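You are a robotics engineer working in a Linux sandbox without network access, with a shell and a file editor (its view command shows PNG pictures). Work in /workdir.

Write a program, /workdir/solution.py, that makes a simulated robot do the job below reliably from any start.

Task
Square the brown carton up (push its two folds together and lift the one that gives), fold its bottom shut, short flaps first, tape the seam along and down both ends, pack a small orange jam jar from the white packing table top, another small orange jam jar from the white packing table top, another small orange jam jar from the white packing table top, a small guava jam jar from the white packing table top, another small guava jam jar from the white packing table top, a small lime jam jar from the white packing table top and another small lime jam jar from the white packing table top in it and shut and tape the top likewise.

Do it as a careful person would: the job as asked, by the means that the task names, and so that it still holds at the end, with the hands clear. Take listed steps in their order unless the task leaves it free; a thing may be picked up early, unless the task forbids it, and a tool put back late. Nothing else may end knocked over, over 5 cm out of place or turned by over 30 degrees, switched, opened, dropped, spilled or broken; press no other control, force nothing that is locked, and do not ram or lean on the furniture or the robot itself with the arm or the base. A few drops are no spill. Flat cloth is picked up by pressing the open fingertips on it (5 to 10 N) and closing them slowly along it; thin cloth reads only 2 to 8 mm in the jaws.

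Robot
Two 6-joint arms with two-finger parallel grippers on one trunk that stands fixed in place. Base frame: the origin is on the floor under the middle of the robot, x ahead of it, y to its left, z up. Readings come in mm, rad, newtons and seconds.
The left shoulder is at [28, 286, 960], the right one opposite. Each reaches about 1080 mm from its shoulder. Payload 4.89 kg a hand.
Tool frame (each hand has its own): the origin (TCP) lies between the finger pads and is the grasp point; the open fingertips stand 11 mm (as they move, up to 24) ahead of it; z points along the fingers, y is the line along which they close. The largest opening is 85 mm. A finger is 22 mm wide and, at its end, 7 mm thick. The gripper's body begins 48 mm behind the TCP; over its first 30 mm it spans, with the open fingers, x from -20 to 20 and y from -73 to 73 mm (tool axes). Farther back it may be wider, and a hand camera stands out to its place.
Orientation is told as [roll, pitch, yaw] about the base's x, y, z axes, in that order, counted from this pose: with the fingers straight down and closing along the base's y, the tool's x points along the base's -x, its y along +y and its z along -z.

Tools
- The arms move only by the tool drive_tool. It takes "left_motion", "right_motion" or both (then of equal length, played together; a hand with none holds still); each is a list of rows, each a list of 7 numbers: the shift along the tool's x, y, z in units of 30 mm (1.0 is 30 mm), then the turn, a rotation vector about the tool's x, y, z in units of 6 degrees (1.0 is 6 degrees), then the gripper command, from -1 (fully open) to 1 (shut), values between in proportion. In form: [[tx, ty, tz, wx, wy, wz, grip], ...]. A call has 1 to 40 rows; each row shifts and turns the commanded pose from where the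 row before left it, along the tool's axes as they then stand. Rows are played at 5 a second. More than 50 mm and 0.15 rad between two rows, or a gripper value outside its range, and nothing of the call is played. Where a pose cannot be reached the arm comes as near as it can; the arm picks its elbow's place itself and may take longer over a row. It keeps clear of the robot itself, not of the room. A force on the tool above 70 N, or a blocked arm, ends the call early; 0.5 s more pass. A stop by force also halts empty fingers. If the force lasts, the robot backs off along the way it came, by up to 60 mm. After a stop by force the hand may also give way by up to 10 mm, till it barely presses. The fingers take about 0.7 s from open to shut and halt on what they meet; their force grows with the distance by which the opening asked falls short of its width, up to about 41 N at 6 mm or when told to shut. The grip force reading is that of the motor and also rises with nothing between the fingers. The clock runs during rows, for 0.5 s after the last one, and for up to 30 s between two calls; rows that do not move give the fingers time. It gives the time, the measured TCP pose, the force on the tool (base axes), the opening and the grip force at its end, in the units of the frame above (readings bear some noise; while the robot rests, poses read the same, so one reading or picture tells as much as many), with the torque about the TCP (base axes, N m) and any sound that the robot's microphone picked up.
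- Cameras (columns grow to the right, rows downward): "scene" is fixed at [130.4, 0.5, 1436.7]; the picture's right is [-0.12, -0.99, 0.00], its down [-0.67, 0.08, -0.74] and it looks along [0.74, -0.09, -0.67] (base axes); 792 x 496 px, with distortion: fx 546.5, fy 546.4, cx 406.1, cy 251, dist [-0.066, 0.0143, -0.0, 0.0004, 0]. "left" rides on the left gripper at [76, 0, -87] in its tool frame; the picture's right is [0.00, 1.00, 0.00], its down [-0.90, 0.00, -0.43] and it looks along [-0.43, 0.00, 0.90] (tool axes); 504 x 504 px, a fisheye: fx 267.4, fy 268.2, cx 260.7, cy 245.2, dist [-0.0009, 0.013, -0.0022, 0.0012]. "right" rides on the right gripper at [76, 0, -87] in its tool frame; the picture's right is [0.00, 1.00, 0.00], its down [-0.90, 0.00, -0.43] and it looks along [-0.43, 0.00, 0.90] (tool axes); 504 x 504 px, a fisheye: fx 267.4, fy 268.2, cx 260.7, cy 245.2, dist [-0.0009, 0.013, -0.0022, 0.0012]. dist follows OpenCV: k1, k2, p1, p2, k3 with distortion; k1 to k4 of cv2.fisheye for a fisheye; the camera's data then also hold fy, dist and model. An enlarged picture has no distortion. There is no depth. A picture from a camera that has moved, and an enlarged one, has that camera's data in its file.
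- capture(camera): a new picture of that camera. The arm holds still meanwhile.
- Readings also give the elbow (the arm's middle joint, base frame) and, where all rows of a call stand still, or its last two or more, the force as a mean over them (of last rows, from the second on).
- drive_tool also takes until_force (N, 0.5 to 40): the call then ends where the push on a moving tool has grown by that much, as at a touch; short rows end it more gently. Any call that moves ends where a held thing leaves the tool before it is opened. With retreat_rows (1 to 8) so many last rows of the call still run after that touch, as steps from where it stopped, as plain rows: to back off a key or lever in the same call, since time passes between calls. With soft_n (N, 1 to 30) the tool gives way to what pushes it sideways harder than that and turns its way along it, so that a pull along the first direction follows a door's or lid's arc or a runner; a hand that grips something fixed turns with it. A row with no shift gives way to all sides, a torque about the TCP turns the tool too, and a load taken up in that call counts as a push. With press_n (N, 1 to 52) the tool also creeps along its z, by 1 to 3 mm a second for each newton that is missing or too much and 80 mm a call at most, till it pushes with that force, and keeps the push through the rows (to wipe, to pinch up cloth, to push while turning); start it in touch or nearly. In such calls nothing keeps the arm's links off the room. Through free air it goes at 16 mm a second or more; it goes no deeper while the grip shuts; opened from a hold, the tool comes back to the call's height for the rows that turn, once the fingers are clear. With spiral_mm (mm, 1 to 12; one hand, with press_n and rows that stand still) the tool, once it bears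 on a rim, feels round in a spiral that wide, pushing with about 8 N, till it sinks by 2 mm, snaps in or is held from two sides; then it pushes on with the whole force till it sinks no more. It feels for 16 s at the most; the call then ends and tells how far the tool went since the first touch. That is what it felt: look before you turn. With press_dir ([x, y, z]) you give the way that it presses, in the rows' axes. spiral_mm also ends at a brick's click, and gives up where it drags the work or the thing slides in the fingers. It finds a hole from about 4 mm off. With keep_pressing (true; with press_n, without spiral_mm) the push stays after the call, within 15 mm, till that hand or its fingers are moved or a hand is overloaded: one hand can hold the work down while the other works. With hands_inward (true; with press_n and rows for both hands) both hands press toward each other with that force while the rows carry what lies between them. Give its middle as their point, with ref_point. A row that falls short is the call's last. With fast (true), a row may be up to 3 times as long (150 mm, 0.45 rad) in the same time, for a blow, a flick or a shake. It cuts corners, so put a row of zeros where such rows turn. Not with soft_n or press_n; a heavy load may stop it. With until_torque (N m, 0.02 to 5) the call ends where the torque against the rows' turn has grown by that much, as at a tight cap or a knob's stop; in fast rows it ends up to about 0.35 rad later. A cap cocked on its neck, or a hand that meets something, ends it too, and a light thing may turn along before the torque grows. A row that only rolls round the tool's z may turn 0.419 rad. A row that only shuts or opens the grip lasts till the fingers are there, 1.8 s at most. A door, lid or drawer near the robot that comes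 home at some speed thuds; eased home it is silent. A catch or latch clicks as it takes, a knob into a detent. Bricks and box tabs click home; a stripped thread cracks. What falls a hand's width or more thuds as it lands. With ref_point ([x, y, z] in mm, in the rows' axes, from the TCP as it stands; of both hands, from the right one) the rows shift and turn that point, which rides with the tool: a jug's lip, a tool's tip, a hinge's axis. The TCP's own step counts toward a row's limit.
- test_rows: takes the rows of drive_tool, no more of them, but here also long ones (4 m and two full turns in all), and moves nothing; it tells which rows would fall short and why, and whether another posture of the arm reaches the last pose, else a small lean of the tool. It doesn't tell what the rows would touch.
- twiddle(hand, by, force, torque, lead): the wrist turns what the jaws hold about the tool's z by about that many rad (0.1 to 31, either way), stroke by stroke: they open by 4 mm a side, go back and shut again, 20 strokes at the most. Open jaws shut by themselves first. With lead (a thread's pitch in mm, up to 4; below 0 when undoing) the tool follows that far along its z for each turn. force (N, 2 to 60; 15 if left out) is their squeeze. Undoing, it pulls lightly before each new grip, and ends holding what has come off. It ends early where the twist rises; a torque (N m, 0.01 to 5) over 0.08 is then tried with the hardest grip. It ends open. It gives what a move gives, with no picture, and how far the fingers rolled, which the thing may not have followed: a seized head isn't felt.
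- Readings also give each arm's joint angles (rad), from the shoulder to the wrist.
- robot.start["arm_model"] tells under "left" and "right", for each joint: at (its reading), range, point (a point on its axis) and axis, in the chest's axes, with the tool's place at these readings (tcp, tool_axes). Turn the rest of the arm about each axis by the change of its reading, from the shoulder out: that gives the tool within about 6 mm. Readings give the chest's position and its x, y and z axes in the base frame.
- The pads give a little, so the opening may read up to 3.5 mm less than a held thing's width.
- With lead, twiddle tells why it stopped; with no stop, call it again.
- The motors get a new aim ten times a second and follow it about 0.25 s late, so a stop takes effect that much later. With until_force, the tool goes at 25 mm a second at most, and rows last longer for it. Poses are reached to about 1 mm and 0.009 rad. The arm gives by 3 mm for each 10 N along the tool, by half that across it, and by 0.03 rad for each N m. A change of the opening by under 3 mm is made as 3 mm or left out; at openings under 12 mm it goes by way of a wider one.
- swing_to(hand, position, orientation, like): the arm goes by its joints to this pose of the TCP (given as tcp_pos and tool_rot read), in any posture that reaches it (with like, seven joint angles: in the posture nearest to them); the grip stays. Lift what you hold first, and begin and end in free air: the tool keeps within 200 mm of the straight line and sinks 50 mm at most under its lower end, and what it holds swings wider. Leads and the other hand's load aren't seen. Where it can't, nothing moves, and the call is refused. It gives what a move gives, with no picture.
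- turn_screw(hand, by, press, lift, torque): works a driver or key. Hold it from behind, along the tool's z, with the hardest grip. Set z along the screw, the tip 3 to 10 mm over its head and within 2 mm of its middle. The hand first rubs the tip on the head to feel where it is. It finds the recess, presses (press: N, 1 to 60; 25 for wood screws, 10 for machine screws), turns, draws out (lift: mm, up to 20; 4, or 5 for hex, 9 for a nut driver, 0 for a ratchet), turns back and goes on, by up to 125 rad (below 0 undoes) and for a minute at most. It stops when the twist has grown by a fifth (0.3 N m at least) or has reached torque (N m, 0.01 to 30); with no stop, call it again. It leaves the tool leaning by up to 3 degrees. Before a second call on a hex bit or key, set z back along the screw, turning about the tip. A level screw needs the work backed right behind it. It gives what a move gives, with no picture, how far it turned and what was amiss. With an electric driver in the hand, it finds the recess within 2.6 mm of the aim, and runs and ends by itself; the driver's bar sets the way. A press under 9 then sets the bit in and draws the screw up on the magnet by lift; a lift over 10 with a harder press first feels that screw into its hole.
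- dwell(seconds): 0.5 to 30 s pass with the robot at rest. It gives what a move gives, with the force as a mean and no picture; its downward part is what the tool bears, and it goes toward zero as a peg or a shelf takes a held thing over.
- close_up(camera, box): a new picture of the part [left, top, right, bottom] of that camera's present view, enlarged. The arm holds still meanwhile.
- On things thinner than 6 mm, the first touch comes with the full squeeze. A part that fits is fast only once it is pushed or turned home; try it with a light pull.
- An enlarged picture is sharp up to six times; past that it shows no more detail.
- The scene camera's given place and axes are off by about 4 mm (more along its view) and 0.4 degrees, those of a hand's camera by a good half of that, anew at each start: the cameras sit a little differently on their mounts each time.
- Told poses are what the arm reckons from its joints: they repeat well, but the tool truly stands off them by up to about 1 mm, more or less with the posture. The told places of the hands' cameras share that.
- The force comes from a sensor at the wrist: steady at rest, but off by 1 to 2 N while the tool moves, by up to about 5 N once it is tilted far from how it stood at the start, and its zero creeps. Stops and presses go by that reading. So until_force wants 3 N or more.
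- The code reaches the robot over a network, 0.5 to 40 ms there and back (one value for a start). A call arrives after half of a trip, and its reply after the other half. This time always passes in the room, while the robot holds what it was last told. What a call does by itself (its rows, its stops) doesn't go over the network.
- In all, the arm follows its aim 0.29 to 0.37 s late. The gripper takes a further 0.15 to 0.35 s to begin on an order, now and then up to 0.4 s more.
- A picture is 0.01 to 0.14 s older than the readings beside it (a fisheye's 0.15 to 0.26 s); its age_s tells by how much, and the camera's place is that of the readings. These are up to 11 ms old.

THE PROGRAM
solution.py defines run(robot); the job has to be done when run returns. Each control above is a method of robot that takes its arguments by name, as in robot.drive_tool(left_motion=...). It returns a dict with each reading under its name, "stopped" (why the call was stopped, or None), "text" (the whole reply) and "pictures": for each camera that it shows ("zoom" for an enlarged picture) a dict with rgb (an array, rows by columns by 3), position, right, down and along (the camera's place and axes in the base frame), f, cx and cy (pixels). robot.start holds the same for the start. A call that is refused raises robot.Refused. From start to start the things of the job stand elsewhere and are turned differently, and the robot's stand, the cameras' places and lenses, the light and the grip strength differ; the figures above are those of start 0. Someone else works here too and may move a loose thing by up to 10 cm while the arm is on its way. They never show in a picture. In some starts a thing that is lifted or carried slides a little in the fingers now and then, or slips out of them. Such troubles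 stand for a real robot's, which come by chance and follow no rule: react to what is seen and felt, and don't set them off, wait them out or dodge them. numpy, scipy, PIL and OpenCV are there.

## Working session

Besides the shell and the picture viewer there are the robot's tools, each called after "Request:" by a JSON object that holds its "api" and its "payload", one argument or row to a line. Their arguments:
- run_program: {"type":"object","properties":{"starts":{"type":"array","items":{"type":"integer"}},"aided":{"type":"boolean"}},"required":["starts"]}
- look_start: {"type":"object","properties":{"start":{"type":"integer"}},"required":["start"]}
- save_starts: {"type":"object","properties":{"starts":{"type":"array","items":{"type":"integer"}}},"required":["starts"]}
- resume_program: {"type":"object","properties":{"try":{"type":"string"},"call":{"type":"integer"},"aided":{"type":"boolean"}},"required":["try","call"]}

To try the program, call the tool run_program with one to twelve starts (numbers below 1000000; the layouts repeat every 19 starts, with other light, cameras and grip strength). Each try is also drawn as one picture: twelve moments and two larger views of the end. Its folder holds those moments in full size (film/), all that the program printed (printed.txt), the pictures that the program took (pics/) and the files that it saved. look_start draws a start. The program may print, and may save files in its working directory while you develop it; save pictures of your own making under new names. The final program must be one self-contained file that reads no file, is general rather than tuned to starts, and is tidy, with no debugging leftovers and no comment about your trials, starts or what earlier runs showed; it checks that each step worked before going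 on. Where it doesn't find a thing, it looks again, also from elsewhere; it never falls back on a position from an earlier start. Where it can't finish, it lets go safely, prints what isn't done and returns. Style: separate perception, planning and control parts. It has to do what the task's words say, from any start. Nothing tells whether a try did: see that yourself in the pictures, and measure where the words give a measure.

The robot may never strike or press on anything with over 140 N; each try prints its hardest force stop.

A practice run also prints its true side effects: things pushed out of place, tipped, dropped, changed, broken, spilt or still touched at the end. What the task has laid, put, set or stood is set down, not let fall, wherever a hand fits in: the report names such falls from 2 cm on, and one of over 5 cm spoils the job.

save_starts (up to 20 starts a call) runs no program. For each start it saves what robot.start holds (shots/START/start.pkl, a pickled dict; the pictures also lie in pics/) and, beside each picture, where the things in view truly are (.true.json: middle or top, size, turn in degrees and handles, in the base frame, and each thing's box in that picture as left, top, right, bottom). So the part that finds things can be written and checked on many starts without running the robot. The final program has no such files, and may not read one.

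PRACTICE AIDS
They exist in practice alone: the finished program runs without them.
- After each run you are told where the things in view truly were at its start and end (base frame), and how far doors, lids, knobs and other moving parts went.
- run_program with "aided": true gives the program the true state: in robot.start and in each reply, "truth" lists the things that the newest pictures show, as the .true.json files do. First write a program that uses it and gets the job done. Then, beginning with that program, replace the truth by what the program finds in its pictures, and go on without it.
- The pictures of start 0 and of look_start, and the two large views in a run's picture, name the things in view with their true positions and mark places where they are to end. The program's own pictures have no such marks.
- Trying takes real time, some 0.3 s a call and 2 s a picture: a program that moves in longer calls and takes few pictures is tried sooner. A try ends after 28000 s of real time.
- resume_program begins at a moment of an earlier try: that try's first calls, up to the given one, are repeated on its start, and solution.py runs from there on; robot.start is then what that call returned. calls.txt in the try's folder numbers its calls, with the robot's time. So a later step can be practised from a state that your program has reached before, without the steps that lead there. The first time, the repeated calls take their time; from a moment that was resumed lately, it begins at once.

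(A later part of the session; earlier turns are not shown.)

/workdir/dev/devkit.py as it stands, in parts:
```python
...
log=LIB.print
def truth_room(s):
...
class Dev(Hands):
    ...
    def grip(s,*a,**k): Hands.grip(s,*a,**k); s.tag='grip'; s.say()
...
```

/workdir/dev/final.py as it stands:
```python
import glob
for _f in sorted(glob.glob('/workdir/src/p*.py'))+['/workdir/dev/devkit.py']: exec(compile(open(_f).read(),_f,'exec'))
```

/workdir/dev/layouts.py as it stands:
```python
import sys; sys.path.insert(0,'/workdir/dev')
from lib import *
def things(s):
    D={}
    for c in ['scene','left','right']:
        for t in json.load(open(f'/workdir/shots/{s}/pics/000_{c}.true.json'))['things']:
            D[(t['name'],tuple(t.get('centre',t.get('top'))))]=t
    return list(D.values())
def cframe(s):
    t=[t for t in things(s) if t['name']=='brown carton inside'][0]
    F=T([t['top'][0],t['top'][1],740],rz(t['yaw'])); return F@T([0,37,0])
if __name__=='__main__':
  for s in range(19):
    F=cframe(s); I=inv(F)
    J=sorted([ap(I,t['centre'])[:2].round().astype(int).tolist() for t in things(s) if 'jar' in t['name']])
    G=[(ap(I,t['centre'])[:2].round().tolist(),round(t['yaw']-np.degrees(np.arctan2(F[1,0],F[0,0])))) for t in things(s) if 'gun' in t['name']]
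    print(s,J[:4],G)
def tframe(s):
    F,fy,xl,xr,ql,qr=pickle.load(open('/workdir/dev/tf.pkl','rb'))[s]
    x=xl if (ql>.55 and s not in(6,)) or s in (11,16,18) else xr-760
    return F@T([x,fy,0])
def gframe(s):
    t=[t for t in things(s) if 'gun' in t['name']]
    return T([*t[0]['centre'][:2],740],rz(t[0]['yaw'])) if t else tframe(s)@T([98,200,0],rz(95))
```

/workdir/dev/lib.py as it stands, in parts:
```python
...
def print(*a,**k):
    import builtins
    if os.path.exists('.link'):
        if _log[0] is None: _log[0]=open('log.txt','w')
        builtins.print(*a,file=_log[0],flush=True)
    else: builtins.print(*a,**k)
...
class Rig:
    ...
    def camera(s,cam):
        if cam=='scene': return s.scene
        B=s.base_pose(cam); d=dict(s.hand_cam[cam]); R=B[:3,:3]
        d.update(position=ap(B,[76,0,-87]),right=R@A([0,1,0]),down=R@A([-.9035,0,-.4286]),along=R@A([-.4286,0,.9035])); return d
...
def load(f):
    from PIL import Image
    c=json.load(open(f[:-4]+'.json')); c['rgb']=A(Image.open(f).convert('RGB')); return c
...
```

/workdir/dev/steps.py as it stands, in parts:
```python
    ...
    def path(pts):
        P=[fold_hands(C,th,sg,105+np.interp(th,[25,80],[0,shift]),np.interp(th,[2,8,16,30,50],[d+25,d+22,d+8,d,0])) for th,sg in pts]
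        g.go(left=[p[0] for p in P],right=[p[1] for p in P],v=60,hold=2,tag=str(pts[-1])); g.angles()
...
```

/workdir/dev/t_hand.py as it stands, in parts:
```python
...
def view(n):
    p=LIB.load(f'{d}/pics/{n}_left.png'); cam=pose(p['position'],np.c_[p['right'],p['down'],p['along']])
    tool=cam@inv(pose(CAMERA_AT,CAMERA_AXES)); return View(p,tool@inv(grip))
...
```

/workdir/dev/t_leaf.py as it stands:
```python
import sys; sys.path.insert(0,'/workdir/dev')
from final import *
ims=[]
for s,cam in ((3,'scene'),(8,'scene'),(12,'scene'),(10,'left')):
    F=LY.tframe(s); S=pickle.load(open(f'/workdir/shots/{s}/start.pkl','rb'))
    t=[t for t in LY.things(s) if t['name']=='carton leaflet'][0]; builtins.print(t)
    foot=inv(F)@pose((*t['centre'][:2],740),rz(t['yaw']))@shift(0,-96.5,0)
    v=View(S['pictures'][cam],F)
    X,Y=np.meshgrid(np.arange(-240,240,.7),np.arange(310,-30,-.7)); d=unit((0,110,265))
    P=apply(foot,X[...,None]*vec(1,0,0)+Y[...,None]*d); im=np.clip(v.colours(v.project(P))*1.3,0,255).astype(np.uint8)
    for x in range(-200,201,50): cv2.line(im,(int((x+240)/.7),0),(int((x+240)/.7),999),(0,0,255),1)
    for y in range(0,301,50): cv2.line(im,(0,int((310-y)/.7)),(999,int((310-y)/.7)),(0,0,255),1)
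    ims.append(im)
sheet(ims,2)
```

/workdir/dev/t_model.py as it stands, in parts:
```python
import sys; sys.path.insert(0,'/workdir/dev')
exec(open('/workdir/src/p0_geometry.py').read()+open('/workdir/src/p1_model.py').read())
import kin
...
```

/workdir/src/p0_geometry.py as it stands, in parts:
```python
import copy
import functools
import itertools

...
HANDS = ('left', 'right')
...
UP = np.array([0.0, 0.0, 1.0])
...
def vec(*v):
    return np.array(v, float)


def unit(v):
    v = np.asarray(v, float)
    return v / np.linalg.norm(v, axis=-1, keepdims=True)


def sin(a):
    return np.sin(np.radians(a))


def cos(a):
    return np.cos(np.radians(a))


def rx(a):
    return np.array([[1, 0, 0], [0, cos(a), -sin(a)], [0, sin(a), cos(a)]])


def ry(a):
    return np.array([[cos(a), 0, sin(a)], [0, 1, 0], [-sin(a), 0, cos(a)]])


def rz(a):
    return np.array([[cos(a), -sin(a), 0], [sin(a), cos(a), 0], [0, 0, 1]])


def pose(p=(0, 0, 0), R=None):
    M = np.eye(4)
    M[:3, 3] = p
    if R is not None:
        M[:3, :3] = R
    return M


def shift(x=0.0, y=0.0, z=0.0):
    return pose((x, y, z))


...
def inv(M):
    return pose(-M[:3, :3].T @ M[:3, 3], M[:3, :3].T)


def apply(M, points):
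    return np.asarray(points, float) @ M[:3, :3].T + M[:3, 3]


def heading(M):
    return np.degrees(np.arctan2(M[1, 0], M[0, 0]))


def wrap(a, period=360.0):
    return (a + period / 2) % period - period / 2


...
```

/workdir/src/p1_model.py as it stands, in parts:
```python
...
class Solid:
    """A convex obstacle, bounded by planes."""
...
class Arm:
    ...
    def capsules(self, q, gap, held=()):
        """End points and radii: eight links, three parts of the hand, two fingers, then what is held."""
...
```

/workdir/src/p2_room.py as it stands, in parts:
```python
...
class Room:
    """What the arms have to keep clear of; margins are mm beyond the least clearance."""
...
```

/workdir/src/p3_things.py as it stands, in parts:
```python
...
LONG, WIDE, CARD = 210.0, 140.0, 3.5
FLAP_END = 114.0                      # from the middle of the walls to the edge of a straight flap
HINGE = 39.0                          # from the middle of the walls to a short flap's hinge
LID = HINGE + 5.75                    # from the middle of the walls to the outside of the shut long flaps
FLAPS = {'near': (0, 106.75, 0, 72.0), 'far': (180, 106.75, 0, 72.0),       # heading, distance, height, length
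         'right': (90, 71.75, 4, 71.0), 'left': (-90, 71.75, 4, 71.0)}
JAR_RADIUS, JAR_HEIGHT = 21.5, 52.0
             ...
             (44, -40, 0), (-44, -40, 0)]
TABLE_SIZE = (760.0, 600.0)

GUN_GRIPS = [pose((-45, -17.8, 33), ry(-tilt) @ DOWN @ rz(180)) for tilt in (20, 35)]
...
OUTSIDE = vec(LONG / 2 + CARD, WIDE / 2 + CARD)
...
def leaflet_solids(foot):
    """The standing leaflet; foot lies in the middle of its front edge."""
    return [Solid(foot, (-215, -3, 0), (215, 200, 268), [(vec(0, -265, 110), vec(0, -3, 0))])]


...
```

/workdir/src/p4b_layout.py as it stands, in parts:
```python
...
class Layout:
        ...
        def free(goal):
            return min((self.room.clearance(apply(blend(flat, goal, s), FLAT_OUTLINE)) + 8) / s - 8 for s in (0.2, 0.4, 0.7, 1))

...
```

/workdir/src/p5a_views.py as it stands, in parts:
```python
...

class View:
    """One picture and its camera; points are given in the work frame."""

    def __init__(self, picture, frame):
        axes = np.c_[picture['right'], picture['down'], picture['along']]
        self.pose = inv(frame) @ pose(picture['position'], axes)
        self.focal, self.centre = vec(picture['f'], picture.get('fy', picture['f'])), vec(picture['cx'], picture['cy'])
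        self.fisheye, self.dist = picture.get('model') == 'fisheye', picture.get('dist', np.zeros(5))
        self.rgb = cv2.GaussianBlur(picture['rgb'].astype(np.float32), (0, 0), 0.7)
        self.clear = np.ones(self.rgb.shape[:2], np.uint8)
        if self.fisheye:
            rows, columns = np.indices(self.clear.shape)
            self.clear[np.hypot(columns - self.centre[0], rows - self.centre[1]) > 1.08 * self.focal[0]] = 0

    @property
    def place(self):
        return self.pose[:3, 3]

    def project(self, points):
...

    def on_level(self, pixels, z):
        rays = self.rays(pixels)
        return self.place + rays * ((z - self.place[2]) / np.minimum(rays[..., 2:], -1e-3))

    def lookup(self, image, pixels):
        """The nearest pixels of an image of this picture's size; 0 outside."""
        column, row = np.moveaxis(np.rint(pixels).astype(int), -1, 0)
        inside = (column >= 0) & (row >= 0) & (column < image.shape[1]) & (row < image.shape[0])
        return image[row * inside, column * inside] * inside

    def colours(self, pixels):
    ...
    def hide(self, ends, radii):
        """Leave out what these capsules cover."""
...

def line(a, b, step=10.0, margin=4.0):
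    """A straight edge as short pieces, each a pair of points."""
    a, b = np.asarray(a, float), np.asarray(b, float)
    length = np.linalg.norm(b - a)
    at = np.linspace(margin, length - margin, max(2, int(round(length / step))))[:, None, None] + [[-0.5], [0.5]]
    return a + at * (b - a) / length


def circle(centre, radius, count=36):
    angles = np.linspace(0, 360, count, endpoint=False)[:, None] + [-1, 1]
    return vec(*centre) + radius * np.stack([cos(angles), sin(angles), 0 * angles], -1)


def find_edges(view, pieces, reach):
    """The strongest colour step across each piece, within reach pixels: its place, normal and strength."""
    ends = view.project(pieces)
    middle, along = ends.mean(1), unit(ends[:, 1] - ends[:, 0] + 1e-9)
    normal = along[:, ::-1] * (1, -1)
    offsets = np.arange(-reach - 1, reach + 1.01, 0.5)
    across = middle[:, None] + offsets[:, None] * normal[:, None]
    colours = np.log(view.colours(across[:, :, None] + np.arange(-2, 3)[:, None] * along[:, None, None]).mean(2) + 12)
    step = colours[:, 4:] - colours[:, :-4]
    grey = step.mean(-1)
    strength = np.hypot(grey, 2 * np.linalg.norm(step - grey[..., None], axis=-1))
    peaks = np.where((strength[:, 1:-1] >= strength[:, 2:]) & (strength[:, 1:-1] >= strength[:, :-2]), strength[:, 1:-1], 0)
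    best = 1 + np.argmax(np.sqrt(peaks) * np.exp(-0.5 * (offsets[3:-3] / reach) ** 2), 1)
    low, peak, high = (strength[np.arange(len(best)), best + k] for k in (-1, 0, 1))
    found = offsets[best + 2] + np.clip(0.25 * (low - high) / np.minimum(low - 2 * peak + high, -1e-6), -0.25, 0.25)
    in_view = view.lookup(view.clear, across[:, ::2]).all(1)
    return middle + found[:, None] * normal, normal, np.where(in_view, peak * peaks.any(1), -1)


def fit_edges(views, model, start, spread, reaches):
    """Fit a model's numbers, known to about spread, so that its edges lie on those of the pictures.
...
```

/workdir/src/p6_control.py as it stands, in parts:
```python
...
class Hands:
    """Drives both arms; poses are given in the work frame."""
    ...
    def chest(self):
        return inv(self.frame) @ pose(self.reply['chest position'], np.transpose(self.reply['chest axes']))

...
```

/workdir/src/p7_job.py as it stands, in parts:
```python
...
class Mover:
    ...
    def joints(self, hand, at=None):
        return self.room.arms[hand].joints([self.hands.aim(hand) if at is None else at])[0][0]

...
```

View /workdir/view/m.png

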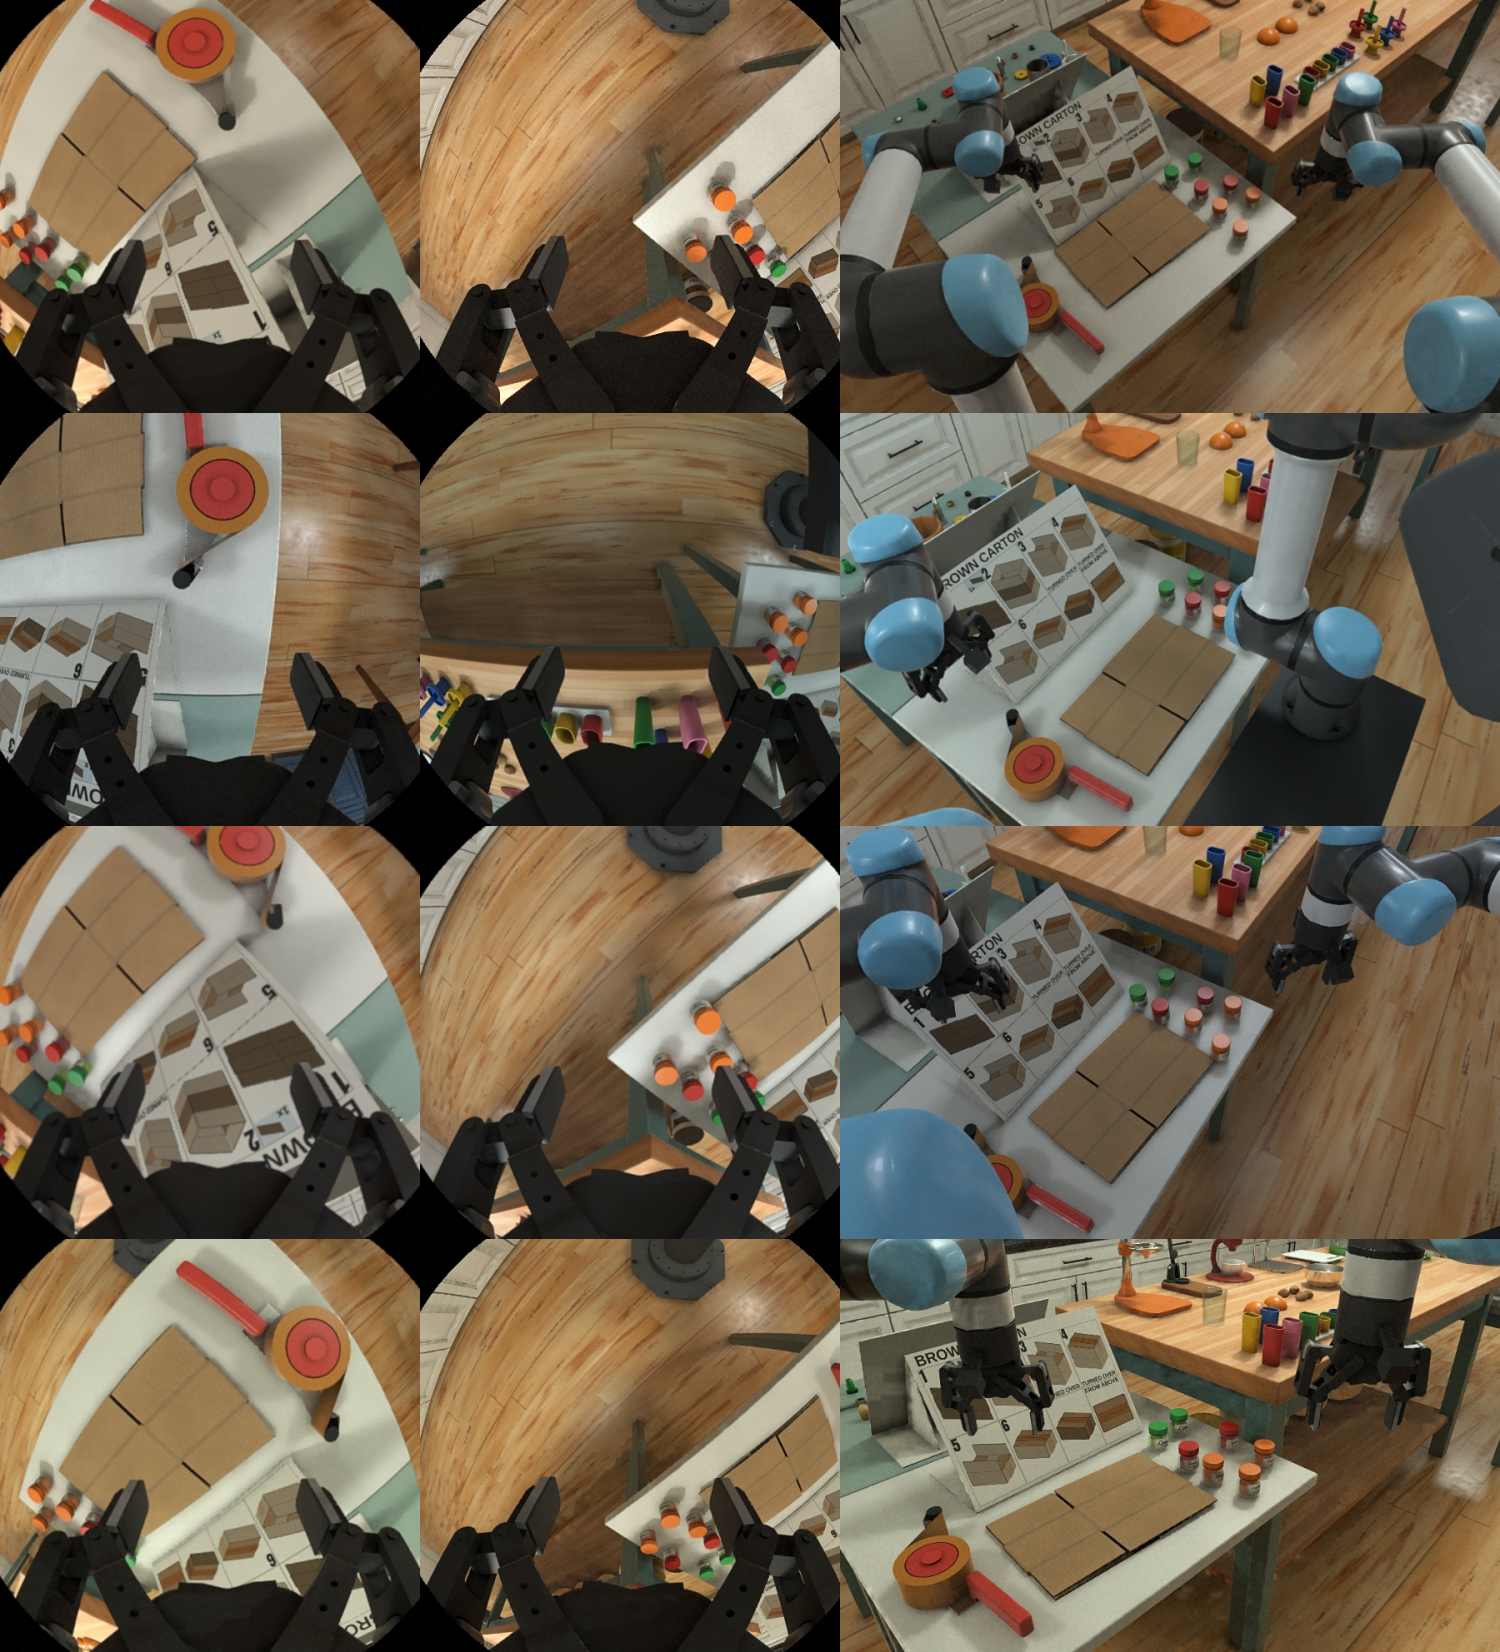

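```bash
cd /workdir && python3 - <<'E'
import sys; sys.path.insert(0,'dev')
import layouts as L, builtins
builtins.print([s for s in range(19) if any(t['name']=='carton leaflet' for t in L.things(s))])
E
rm view/m.png; sed -i "s/((3,'scene'),(8,'scene'),(12,'scene'),(10,'left'))/((3,'scene'),(10,'left'))/; s/; builtins.print(t)//" dev/t_leaf.py; python3 dev/t_leaf.py
```

```text
[1, 3, 4, 5, 6, 7, 9, 10, 11, 15]
```

View /workdir/view/m.png

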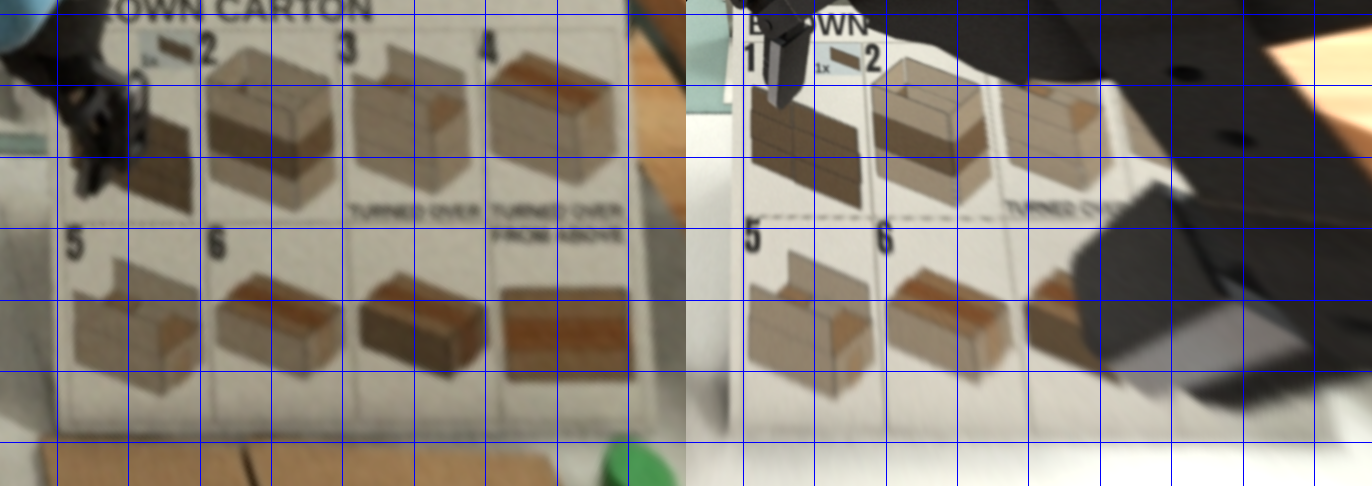

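```bash
cd /workdir && rm view/m.png; sed -i "s/(0,110,265)/(0,136,264)/; s/((3,'scene'),(10,'left'))/((3,'scene'),(10,'left'),(5,'scene'),(1,'left'))/" dev/t_leaf.py; python3 dev/t_leaf.py
```

```text
(no output)
```

View /workdir/view/m.png

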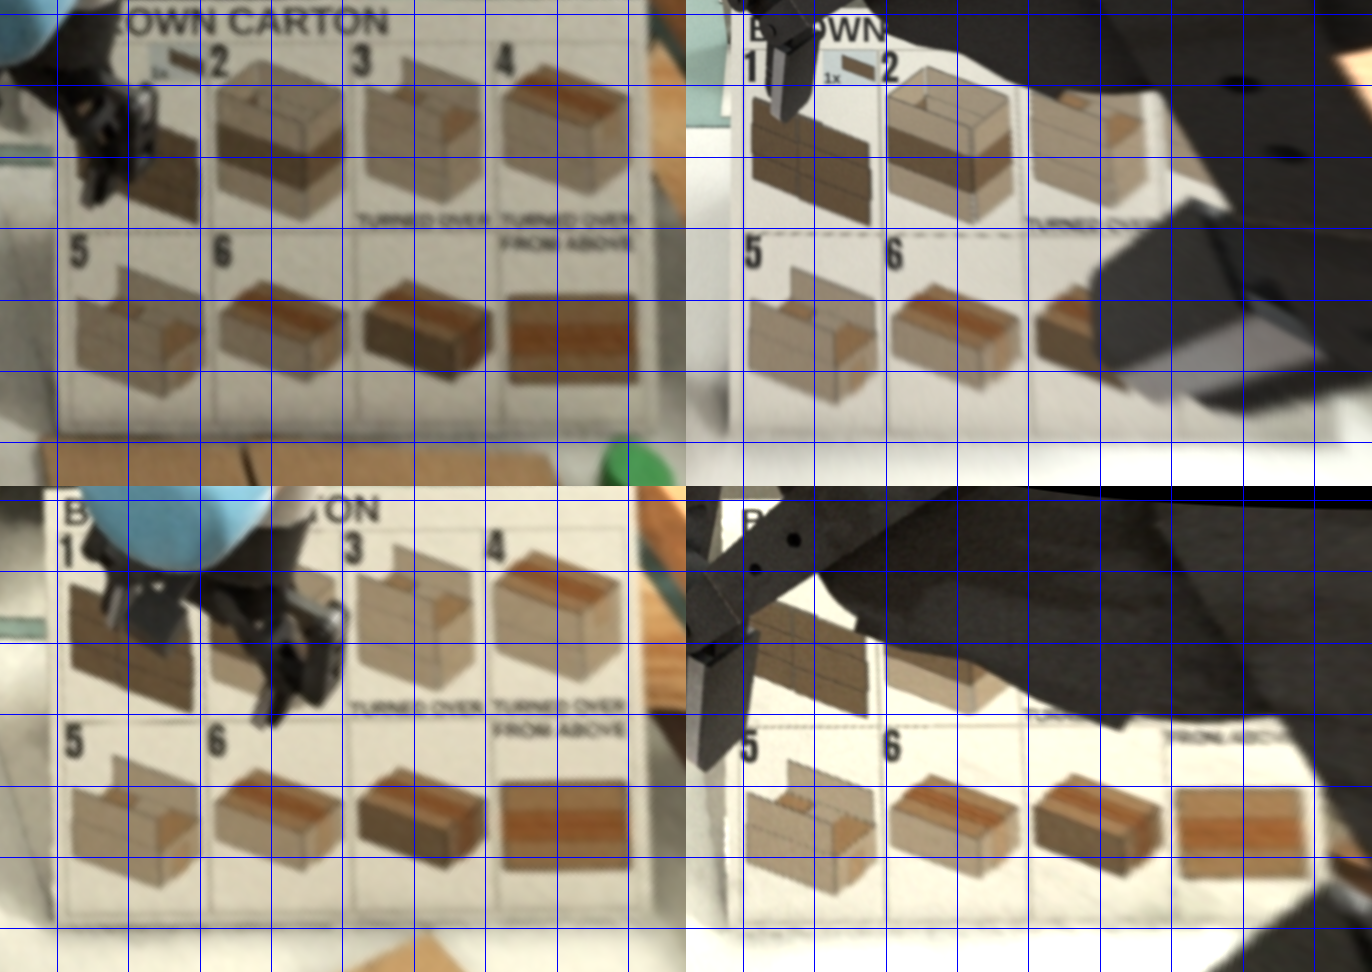

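```bash
cd /workdir && python3 - <<'E'
p='/workdir/src/p5a_views.py'; s=open(p).read()
s=s.replace('''class View:
    """One picture and its camera; points are given in the work frame."""

    def __init__(self, picture, frame):
''','''HIDDEN, WHITE, BROWN, ORANGE, RED, GREEN, PLAIN = range(7)


def tints(rgb):
    """Red over green and green over blue, as logarithms: they hardly change with the brightness."""
    return -np.diff(np.log(rgb + 4.0), axis=-1)


def white_tint(picture):
    """The tint that white things have in this camera."""
    rgb = cv2.blur(picture['rgb'], (3, 3))[::3, ::3].reshape(-1, 3)
    rgb = rgb[rgb.max(1) < 250]
    bright, white = tints(rgb[rgb.min(1) > np.percentile(rgb.min(1), 70)]), np.zeros(2)
    for count in (2, 4, 4):
        white = np.median(bright[np.argsort(np.linalg.norm(bright - white, axis=1))[:len(bright) // count]], 0)
    return white


class View:
    """One picture and its camera; points are given in the work frame."""

    def __init__(self, picture, frame, white=(0, 0)):
''')
s=s.replace('''        self.clear = np.ones(self.rgb.shape[:2], np.uint8)
        if self.fisheye:
            rows, columns = np.indices(self.clear.shape)
            self.clear[np.hypot(columns - self.centre[0], rows - self.centre[1]) > 1.08 * self.focal[0]] = 0
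''','''        self.tint = tints(self.rgb) - white
        depth, hue = np.linalg.norm(self.tint, axis=-1), np.degrees(np.arctan2(self.tint[..., 1], self.tint[..., 0]))
        self.kinds = np.select([self.rgb.max(-1) < 35,
                                (depth < 0.12) & (self.rgb.min(-1) > 65),
                                (depth > 0.3) & (hue > 110) & (hue < 175),
                                (depth > 0.35) & (hue > -20) & (hue < 19),
                                (self.tint[..., 0] > 0.33) & (hue > 19) & (hue < 75),
                                (depth > 0.14) & (hue > 25) & (hue < 80)], [PLAIN, WHITE, GREEN, RED, ORANGE, BROWN], PLAIN)
        if self.fisheye:
            rows, columns = np.indices(self.kinds.shape)
            self.kinds[np.hypot(columns - self.centre[0], rows - self.centre[1]) > 1.08 * self.focal[0]] = HIDDEN
''')
s=s.replace('''    def lookup(self, image, pixels):
        """The nearest pixels of an image of this picture's size; 0 outside."""
        column, row = np.moveaxis(np.rint(pixels).astype(int), -1, 0)
        inside = (column >= 0) & (row >= 0) & (column < image.shape[1]) & (row < image.shape[0])
        return image[row * inside, column * inside] * inside
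''','''    def kind(self, pixels):
        """The kind of colour at these pixels."""
        column, row = np.moveaxis(np.rint(pixels).astype(int), -1, 0)
        inside = (column >= 0) & (row >= 0) & (column < self.kinds.shape[1]) & (row < self.kinds.shape[0])
        return np.where(inside, self.kinds[row * inside, column * inside], HIDDEN)
''')
old=s[s.index("    def on_level"):s.index("    def kind(")]; s=s.replace(old,'')
s=s.replace("self.clear.shape","self.kinds.shape").replace("self.clear[cv2.resize(np.uint8(covered), self.kinds.shape[::-1], interpolation=cv2.INTER_NEAREST) > 0] = 0","self.kinds[cv2.resize(np.uint8(covered), self.kinds.shape[::-1], interpolation=cv2.INTER_NEAREST) > 0] = HIDDEN")
s=s.replace("in_view = view.lookup(view.clear, across[:, ::2]).all(1)","in_view = (view.kind(across[:, ::2]) != HIDDEN).all(1)")
s=s.replace('''def line(a, b,''','''def grid(*axes):
    return np.array(list(itertools.product(*[np.atleast_1d(a) for a in axes])), float)


def placed(x):
    return pose((x[0], x[1], 0), rz(x[2]))


def numbers(place):
    return vec(place[0, 3], place[1, 3], heading(place))


def colour_score(views, probes, places):
    """How well the colours suit a thing at each place (x, y, angle); a probe is points and a mark for each kind."""
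    c, s, total = cos(places[:, 2:]), sin(places[:, 2:]), 0
    for points, marks in probes:
        x, y, z = points.T
        moved = np.stack([places[:, :1] + c * x - s * y, places[:, 1:2] + s * x + c * y, z + 0 * c], -1)
        table = np.array([marks.get(kind, 0.0) for kind in range(PLAIN + 1)])
        total = total + np.mean([table[view.kind(view.project(moved))].mean(1) for view in views], 0)
    return total


def search_place(views, probes, centre, spread, count=2500):
    """The place round centre that suits the colours best: a random search that closes in on its best finds."""
    chance, spread = np.random.default_rng(0), vec(*spread)
    places = centre + spread * chance.uniform(-1, 1, (count, 3))
    for scale in (0.15, 0.08, 0.04, 0.02, 0):
        off = (np.abs(places - centre) / spread).max(1)
        best = places[np.argsort(0.02 * off + (off > 1.2) - colour_score(views, probes, places))[:40]]
        places = np.vstack([best, np.repeat(best, 15, 0) + scale * spread * chance.normal(size=(600, 3))])
    return best[0]


def line(a, b,''')
s=s.replace('''def find_edges(''','''def box_edges(half, step=16.0):
    """The edges of a box round the origin, but for very short ones."""
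    corners = grid(*[(-h, h) for h in half])
    return np.concatenate([line(a, b, step) for a, b in itertools.combinations(corners, 2)
                           if (a != b).sum() == 1 and np.linalg.norm(a - b) > step])


def covered(boxes, eye, points):
    """Whether the rays from eye through these points meet any of the boxes, each a frame and half sizes."""
    met = np.zeros(points.shape[:-1], bool)
    for frame, half in boxes:
        start = apply(inv(frame), eye)
        way = apply(inv(frame), points) - start + 1e-9
        low, high = (-np.array(half) - start) / way, (np.array(half) - start) / way
        met |= np.minimum(low, high).max(-1).clip(0) < np.maximum(low, high).min(-1)
    return met


def on_outline(boxes, pieces, eye):
    """Which pieces of the boxes' edges lie on their common outline, seen from eye."""
    middle = pieces.mean(1)
    aside = unit(np.cross(middle - eye, pieces[:, 1] - pieces[:, 0]) + 1e-9)
    far, near, next_, beyond = covered(boxes, eye, middle + vec(-6, -0.7, 0.7, 6)[:, None, None] * aside)
    return (near & ~next_ & ~beyond) | (next_ & ~near & ~far)


def find_edges(''')
s+='''

def share(found, least=10):
    """The share of the pieces in view that were found; 0 if there are too few to tell."""
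    return float(np.nansum(found) / max(np.isfinite(found).sum(), 2 * least))
'''
open(p,'w').write(s)

p='/workdir/src/p3_things.py'; s=open(p).read()
s=s.replace("[(vec(0, -265, 110), vec(0, -3, 0))]","[(np.cross((1, 0, 0), LEAFLET_SLOPE), vec(0, -5, 0))]").replace("(-215, -3, 0), (215, 200, 268)","(-216, -5, 0), (216, 200, 268)")
s=s.replace("TABLE_SIZE = (760.0, 600.0)\n","TABLE_SIZE, TABLE_BOARD = (760.0, 600.0), 22.0\nLEAFLET_SLOPE = unit((0, 136, 264))\n")
s+='''

SHUT, STRAIGHT = (90.0,) * 4, (0.0,) * 4


@dataclasses.dataclass(frozen=True, eq=False)
class Carton:
    """The carton as it is on the table.

    It lies on a long wall, with place under that wall, while pitch is None; else place lies under its middle and
    it is tipped by pitch. The angles of the flaps at its two ends are in the order of FLAPS."""

    place: np.ndarray
    pitch: float = 0.0
    corner: float = 90.0
    upper: tuple = STRAIGHT
    lower: tuple = STRAIGHT

    def but(self, **changes):
        return dataclasses.replace(self, **changes)

    @property
    def middle(self):
        """The frame of its middle: x along the long walls, z toward the upper end."""
        if self.pitch is None:
            return self.place @ pose((WIDE / 2 * cos(self.corner), 0, CARD + WIDE / 2 * sin(self.corner)), rx(90))
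        height = OUTSIDE[0] if self.pitch else LID if self.lower == SHUT else FLAP_END
        return self.place @ pose((0, 0, height), ry(self.pitch))

    @property
    def top(self):
        return self.middle @ shift(z=HINGE)

    def panels(self):
        """The four walls and eight flaps, as frames and half sizes."""
        across, middle = WIDE / 2 * vec(cos(self.corner), sin(self.corner), 0), self.middle
        sides = [((-LONG / 2, 0, 0), self.corner - 90), ((LONG / 2, 0, 0), self.corner + 90), (-across, 90), (across, -90)]
        boxes = []
        for (at, angle), width, (_, _, height, length), upper, lower in zip(
                sides, (WIDE, WIDE, LONG, LONG), FLAPS.values(), self.upper, self.lower):
            wall = middle @ pose(at, rz(angle)) @ shift(-CARD / 2)
            boxes.append((wall, (CARD / 2, width / 2, HINGE + height)))
            for end, fold in ((1, upper), (-1, lower)):
                flap = wall @ pose((0, 0, end * (HINGE + height)), ry(end * fold)) @ shift(z=end * length / 2)
                boxes.append((flap, (CARD / 2, width / 2 - CARD * (width == WIDE), length / 2)))
        return boxes

    def solids(self):
        """Obstacles for the arms: the walls as one block, and each flap."""
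        panels = self.panels()
        low, high = ((-LONG / 2, -FLAP_END, 0), (LONG / 2 + WIDE, FLAP_END, 14))
        if self.corner < 10:
            return [Solid(self.place, low, high)]
        slant = WIDE / 2 * abs(cos(self.corner))
        half = vec(OUTSIDE[0] + slant, WIDE / 2 * sin(self.corner) + CARD, LID) + 2
        return [Solid(self.middle, -half, half)] + [Solid(frame, -vec(*size) - 4, vec(*size) + 4)
                                                    for i, (frame, size) in enumerate(panels) if i % 3]
'''
open(p,'w').write(s)
p='/workdir/src/p0_geometry.py'; s=open(p).read()
s=s.replace("import copy\n","import copy\nimport dataclasses\n"); open(p,'w').write(s)
E
cat > src/p5b_find.py <<'E'


# ----------------------------------------------------------------------------
# Perception: finding each thing
# ----------------------------------------------------------------------------

def find_table(views):
    """The table's frame in that of the views: x along the front edge from its left end, z up from the top."""
    length, depth = TABLE_SIZE

    def border(inset):
        along, back = np.linspace(-length / 2, length / 2, 14)[1:-1], np.linspace(-depth / 2, depth / 4, 9)[1:]
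        return np.vstack([grid(along, inset - depth / 2, 0), grid((inset - length / 2, length / 2 - inset), back, 0)])

    probes = [(np.vstack([border(15), border(55)]), {WHITE: 1, PLAIN: -0.5, BROWN: -0.3}),
              (np.vstack([border(-30), border(-70)]), {WHITE: -1, BROWN: 0.3, ORANGE: 0.3})]
    corner = numbers(placed(search_place(views, probes, vec(750, 100, -70), (300, 400, 60), 6000)) @ shift(-length / 2, -depth / 2))
    edges = [((0, 0, 0), (length, 0, 0)), ((length, 0, 0), (length, depth / 2, 0)), ((0, 0.8 * depth, 0), (0, 0, 0))]
    pieces = np.concatenate([line(a, b, 15) for a, b in edges])
    outward = np.cross(pieces[:, 1] - pieces[:, 0], UP)

    def model(x, eye=None):
        frame = shift(z=x[3]) @ placed(x)
        if eye is None:
            return apply(frame, np.concatenate([pieces, pieces - TABLE_BOARD * UP]))
        outside = ((apply(inv(frame), eye) - pieces[:, 0]) * outward).sum(1) > 0
        return np.r_[~outside, outside]

    x, found = fit_edges(views, model, np.r_[corner, 0], vec(30, 30, 4, 20), (24, 12, 6, 4))
    return shift(z=x[3]) @ placed(x), share(found, 30)


def find_leaflet(views):
    """The frame of the leaflet's foot, from its two rows of drawings."""
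    def face(across, up):
        points = grid(across, up)
        return points[:, :1] * (1, 0, 0) + points[:, 1:] * LEAFLET_SLOPE

    columns = vec(-150, -50, 50, 150)
    drawn = face((columns[:, None] + (-32, 0, 32)).ravel(), (58, 88, 192, 226))
    blank = np.vstack([face(np.linspace(-190, 190, 12), (12, 26, 126)), face((-203, -100, 0, 100, 203), (45, 72, 100, 200, 230))])
    probes = [(drawn, {BROWN: 1, ORANGE: 1, WHITE: -1}), (blank, {WHITE: 0.7, BROWN: -1, ORANGE: -1})]
    x = search_place(views, probes, vec(TABLE_SIZE[0] / 2 + 20, 370, 0), (130, 90, 15), 5000)
    return placed(x), colour_score(views, probes, x[None])[0]


def fit_carton(views, guess, loose):
    """The carton near the guess, with its corner and upper flaps known to about loose; and how sure that is."""
    edges = [box_edges(half) for _, half in guess.panels()]

    def carton(x):
        return guess.but(place=placed(x), corner=x[3], upper=tuple(x[4:]))

    def model(x, eye=None):
        boxes = carton(x).panels()
        pieces = np.concatenate([apply(frame, e) for (frame, _), e in zip(boxes, edges)])
        return pieces if eye is None else on_outline(boxes, pieces, eye)

    x, found = fit_edges(views, model, np.r_[numbers(guess.place), guess.corner, guess.upper],
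                         np.r_[10, 10, 4, loose], (14, 8, 4, 2.5))
    return carton(x), share(found)


def find_carton(views, guess, loose, reach=(130, 130, 35)):
    """As fit_carton; if the carton is not where it was expected, it is searched within reach of there."""
    best = fit_carton(views, guess, loose)
    if best[1] < 0.75:
        home = guess.but(place=np.eye(4)).panels()
        points = np.vstack([apply(frame, grid(0, (-0.9, 0, 0.9), (-0.85, 0.85)) * half) for frame, half in home])
        x = search_place(views, [(points, {BROWN: 0.3, ORANGE: 0.1, WHITE: -1})], numbers(guess.place), reach)
        best = max(best, fit_carton(views, guess.but(place=placed(x)), loose), key=lambda f: f[1])
    return best


GUN_ROLL = np.concatenate([circle((36.3, 9.4, 52.5), 52.5, 48), circle((36.3, 9.4, 50.7), 36.7, 48),
                           circle((36.3, 9.4, 55.8), 13.8, 16)])
GUN_HANDLE = shift(-87.5, -17.8, 29), (65.0, 10.3, 15.0)


def find_gun(views, guess, reach):
    """The gun as it lies on the table, from its red hub, its roll and its handle."""
    probes = [(circle((36.3, 9.4, 52), 26, 12)[:, 0], {RED: 1, WHITE: -1, BROWN: -1}),
              (circle((36.3, 9.4, 52), 45, 12)[:, 0], {ORANGE: 0.5, BROWN: 0.3, WHITE: -1, RED: -1}),
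              (grid(np.linspace(-145, -30, 8), (-23, -13), 40), {RED: 1, WHITE: -0.5, BROWN: -0.5})]
    pieces = np.concatenate([GUN_ROLL, apply(GUN_HANDLE[0], box_edges(GUN_HANDLE[1], 5)) ])

    def model(x, eye=None):
        if eye is None:
            return apply(placed(x), pieces)
        handle = on_outline([GUN_HANDLE], pieces[len(GUN_ROLL):], apply(inv(placed(x)), eye))
        return np.r_[np.ones(len(GUN_ROLL), bool), handle]

    x, found = fit_edges(views, model, search_place(views, probes, numbers(guess), reach, 5000), vec(8, 8, 4), (10, 5, 2.5))
    return placed(x), share(found, 25)


def find_gun_in_hand(view, tool, grip):
    """The grip on the gun, which may have slipped, from the roll before the hand's camera; and how sure that is."""
    def slipped(x):
        return pose(grip[:3, 3] + x[3:], Rotation.from_rotvec(np.radians(x[:3])).as_matrix()) @ shift(*-grip[:3, 3])

    def model(x, eye=None):
        return apply(tool @ inv(grip) @ slipped(x), GUN_ROLL) if eye is None else np.ones(len(GUN_ROLL), bool)

    best = grip, 0.0
    for droop, slide in itertools.product((0, 4, 8, -4, 12, 17), (0, 7, -7)):
        x, found = fit_edges([view], model, vec(0, droop, 0, slide, 0, 0), vec(1, 5, 1, 4, 1.5, 1.5), (10, 5, 3, 1.5))
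        best = max(best, (inv(slipped(x)) @ grip, share(found, 25)), key=lambda f: f[1])
        if best[1] > 0.85:
            break
    return best


LID_COLOURS = {'orange': ORANGE, 'guava': RED, 'lime': GREEN}
LID_RADIUS, LID_HEIGHT = 21.0, 10.0


def fit_lid(views, place):
    """The place of a standing jar, from the outline of its lid; and how sure that is."""
    ring = circle((0, 0, 0), LID_RADIUS, 32)
    pieces = np.concatenate([ring + JAR_HEIGHT * UP, ring + (JAR_HEIGHT - LID_HEIGHT) * UP])

    def model(x, eye=None):
        if eye is None:
            return pieces + (*x, place[2])
        facing = ((eye - (*x, 0) - ring[:, 0]) * ring[:, 0]).sum(1) > 0
        return np.r_[~facing, facing]

    x, found = fit_edges(views, model, place[:2], vec(5, 5), (8, 4, 2))
    return vec(*x, place[2]), share(found, 7)


def find_jars(views, low, high, free, floor=0.0, step=3.0):
    """The kinds and places of the jars that stand on this floor between low and high, where free(points) allows."""
    xs, ys = (np.arange(a - LID_RADIUS, b + LID_RADIUS, step) for a, b in zip(low, high))
    points = grid(xs, ys, floor + JAR_HEIGHT).reshape(len(xs), len(ys), 3)
    kinds = np.array([view.kind(view.project(points)) for view in views])
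    disc = np.float32(np.linalg.norm(grid(*[np.arange(-6, 7) * step] * 2), axis=1) < LID_RADIUS - 3).reshape(13, 13)

    def summed(mask):
        return cv2.filter2D(np.float32(mask.sum(0)), -1, disc / disc.sum(), borderType=cv2.BORDER_CONSTANT)

    seen, jars = np.maximum(summed(kinds != HIDDEN), 0.9), []
    scores = np.array([summed(kinds == colour) / seen for colour in LID_COLOURS.values()]) * free(points)
    while scores.max() > 0.62:
        kind, i, j = np.unravel_index(scores.argmax(), scores.shape)
        jars.append((list(LID_COLOURS)[kind], *fit_lid(views, points[i, j] - JAR_HEIGHT * UP)))
        scores *= np.linalg.norm(points[..., :2] - jars[-1][1][:2], axis=-1) > 1.75 * LID_RADIUS
        scores[:, i, j] = 0
    return jars
E
cat > dev/t_start.py <<'E'
import sys,time; sys.path.insert(0,'/workdir/dev')
from final import *
P=builtins.print
def start_views(s,F):
    S=pickle.load(open(f'/workdir/shots/{s}/start.pkl','rb')); H=Hands(type('R',(),dict(start=S))); H.frame=F; room=Room(H.chest()); V={}
    for cam,p in S['pictures'].items():
        v=V[cam]=View(p,F,white_tint(p))
        for h in HANDS:
            A=room.arms[h]; e,r=A.capsules(A.joints([H.pose(h)])[0],85)
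            if h==cam: v.hide(e[0,[8,11,12]],r[[8,11,12]]+4)
            else: v.hide(e[0],r+8)
    return V
PAL=np.uint8([(0,0,90),(255,255,255),(140,100,50),(255,140,0),(255,0,0),(0,200,0),(90,90,90)])
def err(a,b): return f'({np.linalg.norm(a[:2,3]-b[:2,3]):.1f},{wrap(heading(a)-heading(b)):.1f})'
if __name__=='__main__':
  for s in map(int,sys.argv[1:]):
    F,room,gun,flat,jars=truth_room(s); t=time.time(); B=shift(z=750)
    T,q=find_table(list(start_views(s,B).values())); T=B@T; o=f'{s} table{(inv(F)@T)[:3,3]} {heading(T)-heading(F):.1f} q{q:.2f} [{time.time()-t:.0f}]'
    V=start_views(s,F); VV=list(V.values()); L=[t for t in LY.things(s) if t['name']=='carton leaflet']
    l,q=find_leaflet(VV); o+=f' leaf{(inv(inv(F)@pose((*L[0]["centre"][:2],740),rz(L[0]["yaw"]))@shift(0,-96.5))@l)[:2,3] if L else numbers(l)} q{q:.2f}'
    c,q=find_carton(VV,Carton(pose((300,180,0)),None,2),(1.5,1,1,1,1),(150,130,45)); o+=f' carton{err(c.place,flat)} c{c.corner:.1f} q{q:.2f}'
    g,q=find_gun(VV,pose((150,200,0),rz(90)),(150,150,90)); o+=f' gun{err(g,gun)} q{q:.2f}'
    J=find_jars(VV,(400,20),(745,420),lambda p:1); o+=f' jars {len(J)} '+' '.join(f'{min(np.linalg.norm(p-j) for kk,j in jars if kk==k):.0f}/{q:.1f}' for k,p,q in J)
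    P(o,f'[{time.time()-t:.0f}]',flush=True)
E
export OMP_NUM_THREADS=1 OPENBLAS_NUM_THREADS=1; (python3 dev/t_start.py 0 1 2 3 4 5 6 7 8 9 > /tmp/a & python3 dev/t_start.py 10 11 12 13 14 15 16 17 18 > /tmp/b; wait; cat /tmp/a /tmp/b)
```

```text
0 table[-2.6  6.  -2.4] -0.3 q0.91 [1] leaf[499.4 356.6  -1.9] q0.53 carton(1.6,0.3) c1.7 q0.83 gun(0.3,-0.1) q0.86 jars 10 12/0.4 15/0.6 6/1.0 232/0.4 2/0.8 6/0.9 8/0.5 246/0.5 264/0.7 6/0.8 [2]
1 table[-3.2  4.7 11.8] -0.0 q0.76 [1] leaf[9.1 3.8] q0.73 carton(2.9,0.6) c2.0 q0.58 gun(1.2,1.4) q0.41 jars 9 6/0.7 9/1.0 9/0.8 1/0.6 7/0.6 5/0.6 10/0.8 251/0.4 247/0.7 [2]
2 table[3.7 2.5 1.1] -0.2 q0.76 [1] leaf[401.1 350.5  -0.2] q0.88 carton(3.8,0.1) c2.9 q0.70 gun(4.0,0.3) q0.60 jars 8 5/0.8 4/0.9 4/0.8 4/1.0 3/1.0 4/0.7 4/0.9 254/0.6 [2]
3 table[-10.6   5.2  -0.5] -0.6 q0.63 [1] leaf[ 3. -1.] q0.76 carton(1.3,-0.3) c1.2 q0.69 gun(1.8,-1.0) q0.62 jars 10 8/0.6 4/0.8 3/0.8 6/0.8 6/0.8 4/0.6 7/0.5 308/0.7 120/0.4 287/0.7 [2]
4 table[-21.7 269.2  29.6] -7.2 q0.39 [1] leaf[-0.3  5.4] q0.80 carton(2.0,0.5) c3.3 q0.66 gun(2.8,0.5) q0.75 jars 8 2/0.8 4/0.8 3/0.6 1/0.7 6/0.6 4/0.7 236/0.6 241/0.4 [2]
5 table[-1.8  3.1  0.1] -0.3 q0.79 [1] leaf[-0.1  0. ] q0.97 carton(3.0,0.3) c0.8 q0.78 gun(5.8,0.9) q0.75 jars 9 5/0.8 3/0.5 1/0.7 3/0.7 278/0.4 7/0.5 5/0.5 5/0.7 140/0.7 [2]
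6 table[ 5.3 -6.3  8.9] -0.2 q0.60 [1] leaf[-1.6  0.5] q0.78 carton(6.4,0.3) c1.2 q0.69 gun(6.2,-0.3) q0.51 jars 9 166/0.4 155/0.6 5/0.6 5/0.7 9/0.6 5/0.6 9/0.5 5/0.5 137/0.4 [2]
7 table[-1.1 -1.2  1.9] 0.2 q0.81 [1] leaf[-0.8 -1.8] q0.89 carton(3.4,0.4) c1.1 q0.59 gun(16.1,0.7) q0.76 jars 10 5/0.6 4/0.6 6/0.6 1/0.4 7/0.7 3/0.7 7/0.6 280/0.7 274/0.4 272/0.5 [2]
8 table[  4.9 297.2  -4.6] 0.2 q0.61 [1] leaf[387.1 397.3   2.3] q0.76 carton(1.9,0.3) c1.4 q0.75 gun(0.2,-0.7) q0.74 jars 8 296/0.2 11/0.9 4/0.7 9/0.7 14/0.7 6/0.7 27/0.4 190/0.2 [1]
9 table[-59.6 295.8  34.4] -7.6 q0.54 [1] leaf[-5.4 -1.4] q0.98 carton(52.5,2.0) c1.6 q0.34 gun(15.9,-1.7) q0.83 jars 9 14/0.7 20/0.9 6/0.6 4/0.6 7/0.6 5/0.7 9/0.6 323/0.4 334/0.4 [2]
10 table[10.5  2.8 -4.2] -0.0 q0.69 [1] leaf[-0.9  6.8] q0.85 carton(1.4,0.2) c0.7 q0.64 gun(1.2,-1.3) q0.67 jars 9 12/0.7 3/0.6 4/0.6 254/0.5 245/0.5 12/0.7 5/0.5 4/0.7 3/0.6 [2]
11 table[ 6.4 89.3 29.8] 18.3 q0.28 [1] leaf[-7.3  0.8] q0.82 carton(73.4,-6.3) c2.4 q0.35 gun(20.2,-0.4) q0.81 jars 10 156/0.6 143/0.7 6/0.6 8/0.6 5/0.5 8/0.5 9/0.5 12/0.6 249/0.4 12/0.6 [2]
12 table[ 2.6 -2.4  1.2] 0.4 q0.66 [1] leaf[459.8 365.3   7.3] q0.91 carton(4.4,0.2) c1.2 q0.64 gun(2.7,0.4) q0.70 jars 10 7/0.6 6/0.6 6/0.9 12/0.7 5/0.5 4/0.6 8/0.6 273/0.6 28/0.7 280/0.5 [2]
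13 table[  5.1 305.4   2.6] -0.1 q0.43 [1] leaf[381.3 398.6   0. ] q0.73 carton(1.8,-0.1) c1.9 q0.65 gun(2.0,-1.2) q0.80 jars 7 7/1.0 8/0.7 4/0.7 5/0.8 8/0.8 288/0.6 283/0.4 [2]
14 table[-21.8   7.6  -0.7] -0.0 q0.66 [1] leaf[418.  369.8  -1.7] q0.71 carton(2.0,0.0) c2.3 q0.58 gun(25.9,0.7) q0.58 jars 8 16/0.9 131/0.6 18/0.6 17/0.7 4/0.6 6/0.5 18/0.5 162/0.4 [2]
15 table[ 8.6  3.7 -3.6] -0.3 q0.63 [1] leaf[-3.1  0.3] q0.95 carton(5.4,0.3) c2.5 q0.78 gun(9.2,-1.6) q0.89 jars 7 5/0.8 4/0.6 5/0.7 6/0.7 3/0.6 1/0.7 227/0.6 [2]
16 table[12.6  6.1 14.1] -0.3 q0.72 [1] leaf[442.6 347.6   1.2] q1.00 carton(4.2,0.0) c2.6 q0.53 gun(0.3,-0.6) q0.63 jars 8 6/0.7 1/0.4 8/0.5 5/0.5 2/0.6 1/0.5 1/0.4 239/0.4 [2]
17 table[ 5.9  1.7 -4.1] -0.1 q0.77 [1] leaf[423.4 374.7   1.2] q0.71 carton(3.8,-0.2) c0.8 q0.86 gun(2.5,-0.7) q0.74 jars 11 281/0.7 282/0.6 27/0.5 30/0.5 29/0.4 6/0.6 10/0.7 8/0.7 6/0.6 202/0.5 12/0.5 [1]
18 table[-75.9 488.2  32.5] -25.5 q0.56 [1] leaf[421.  374.5   4. ] q1.09 carton(2.1,-0.3) c1.3 q0.85 gun(2.6,-0.5) q0.75 jars 10 5/0.9 8/1.0 7/1.0 116/0.6 4/1.0 3/0.7 8/0.9 4/0.5 283/0.4 40/0.5 [2]
```

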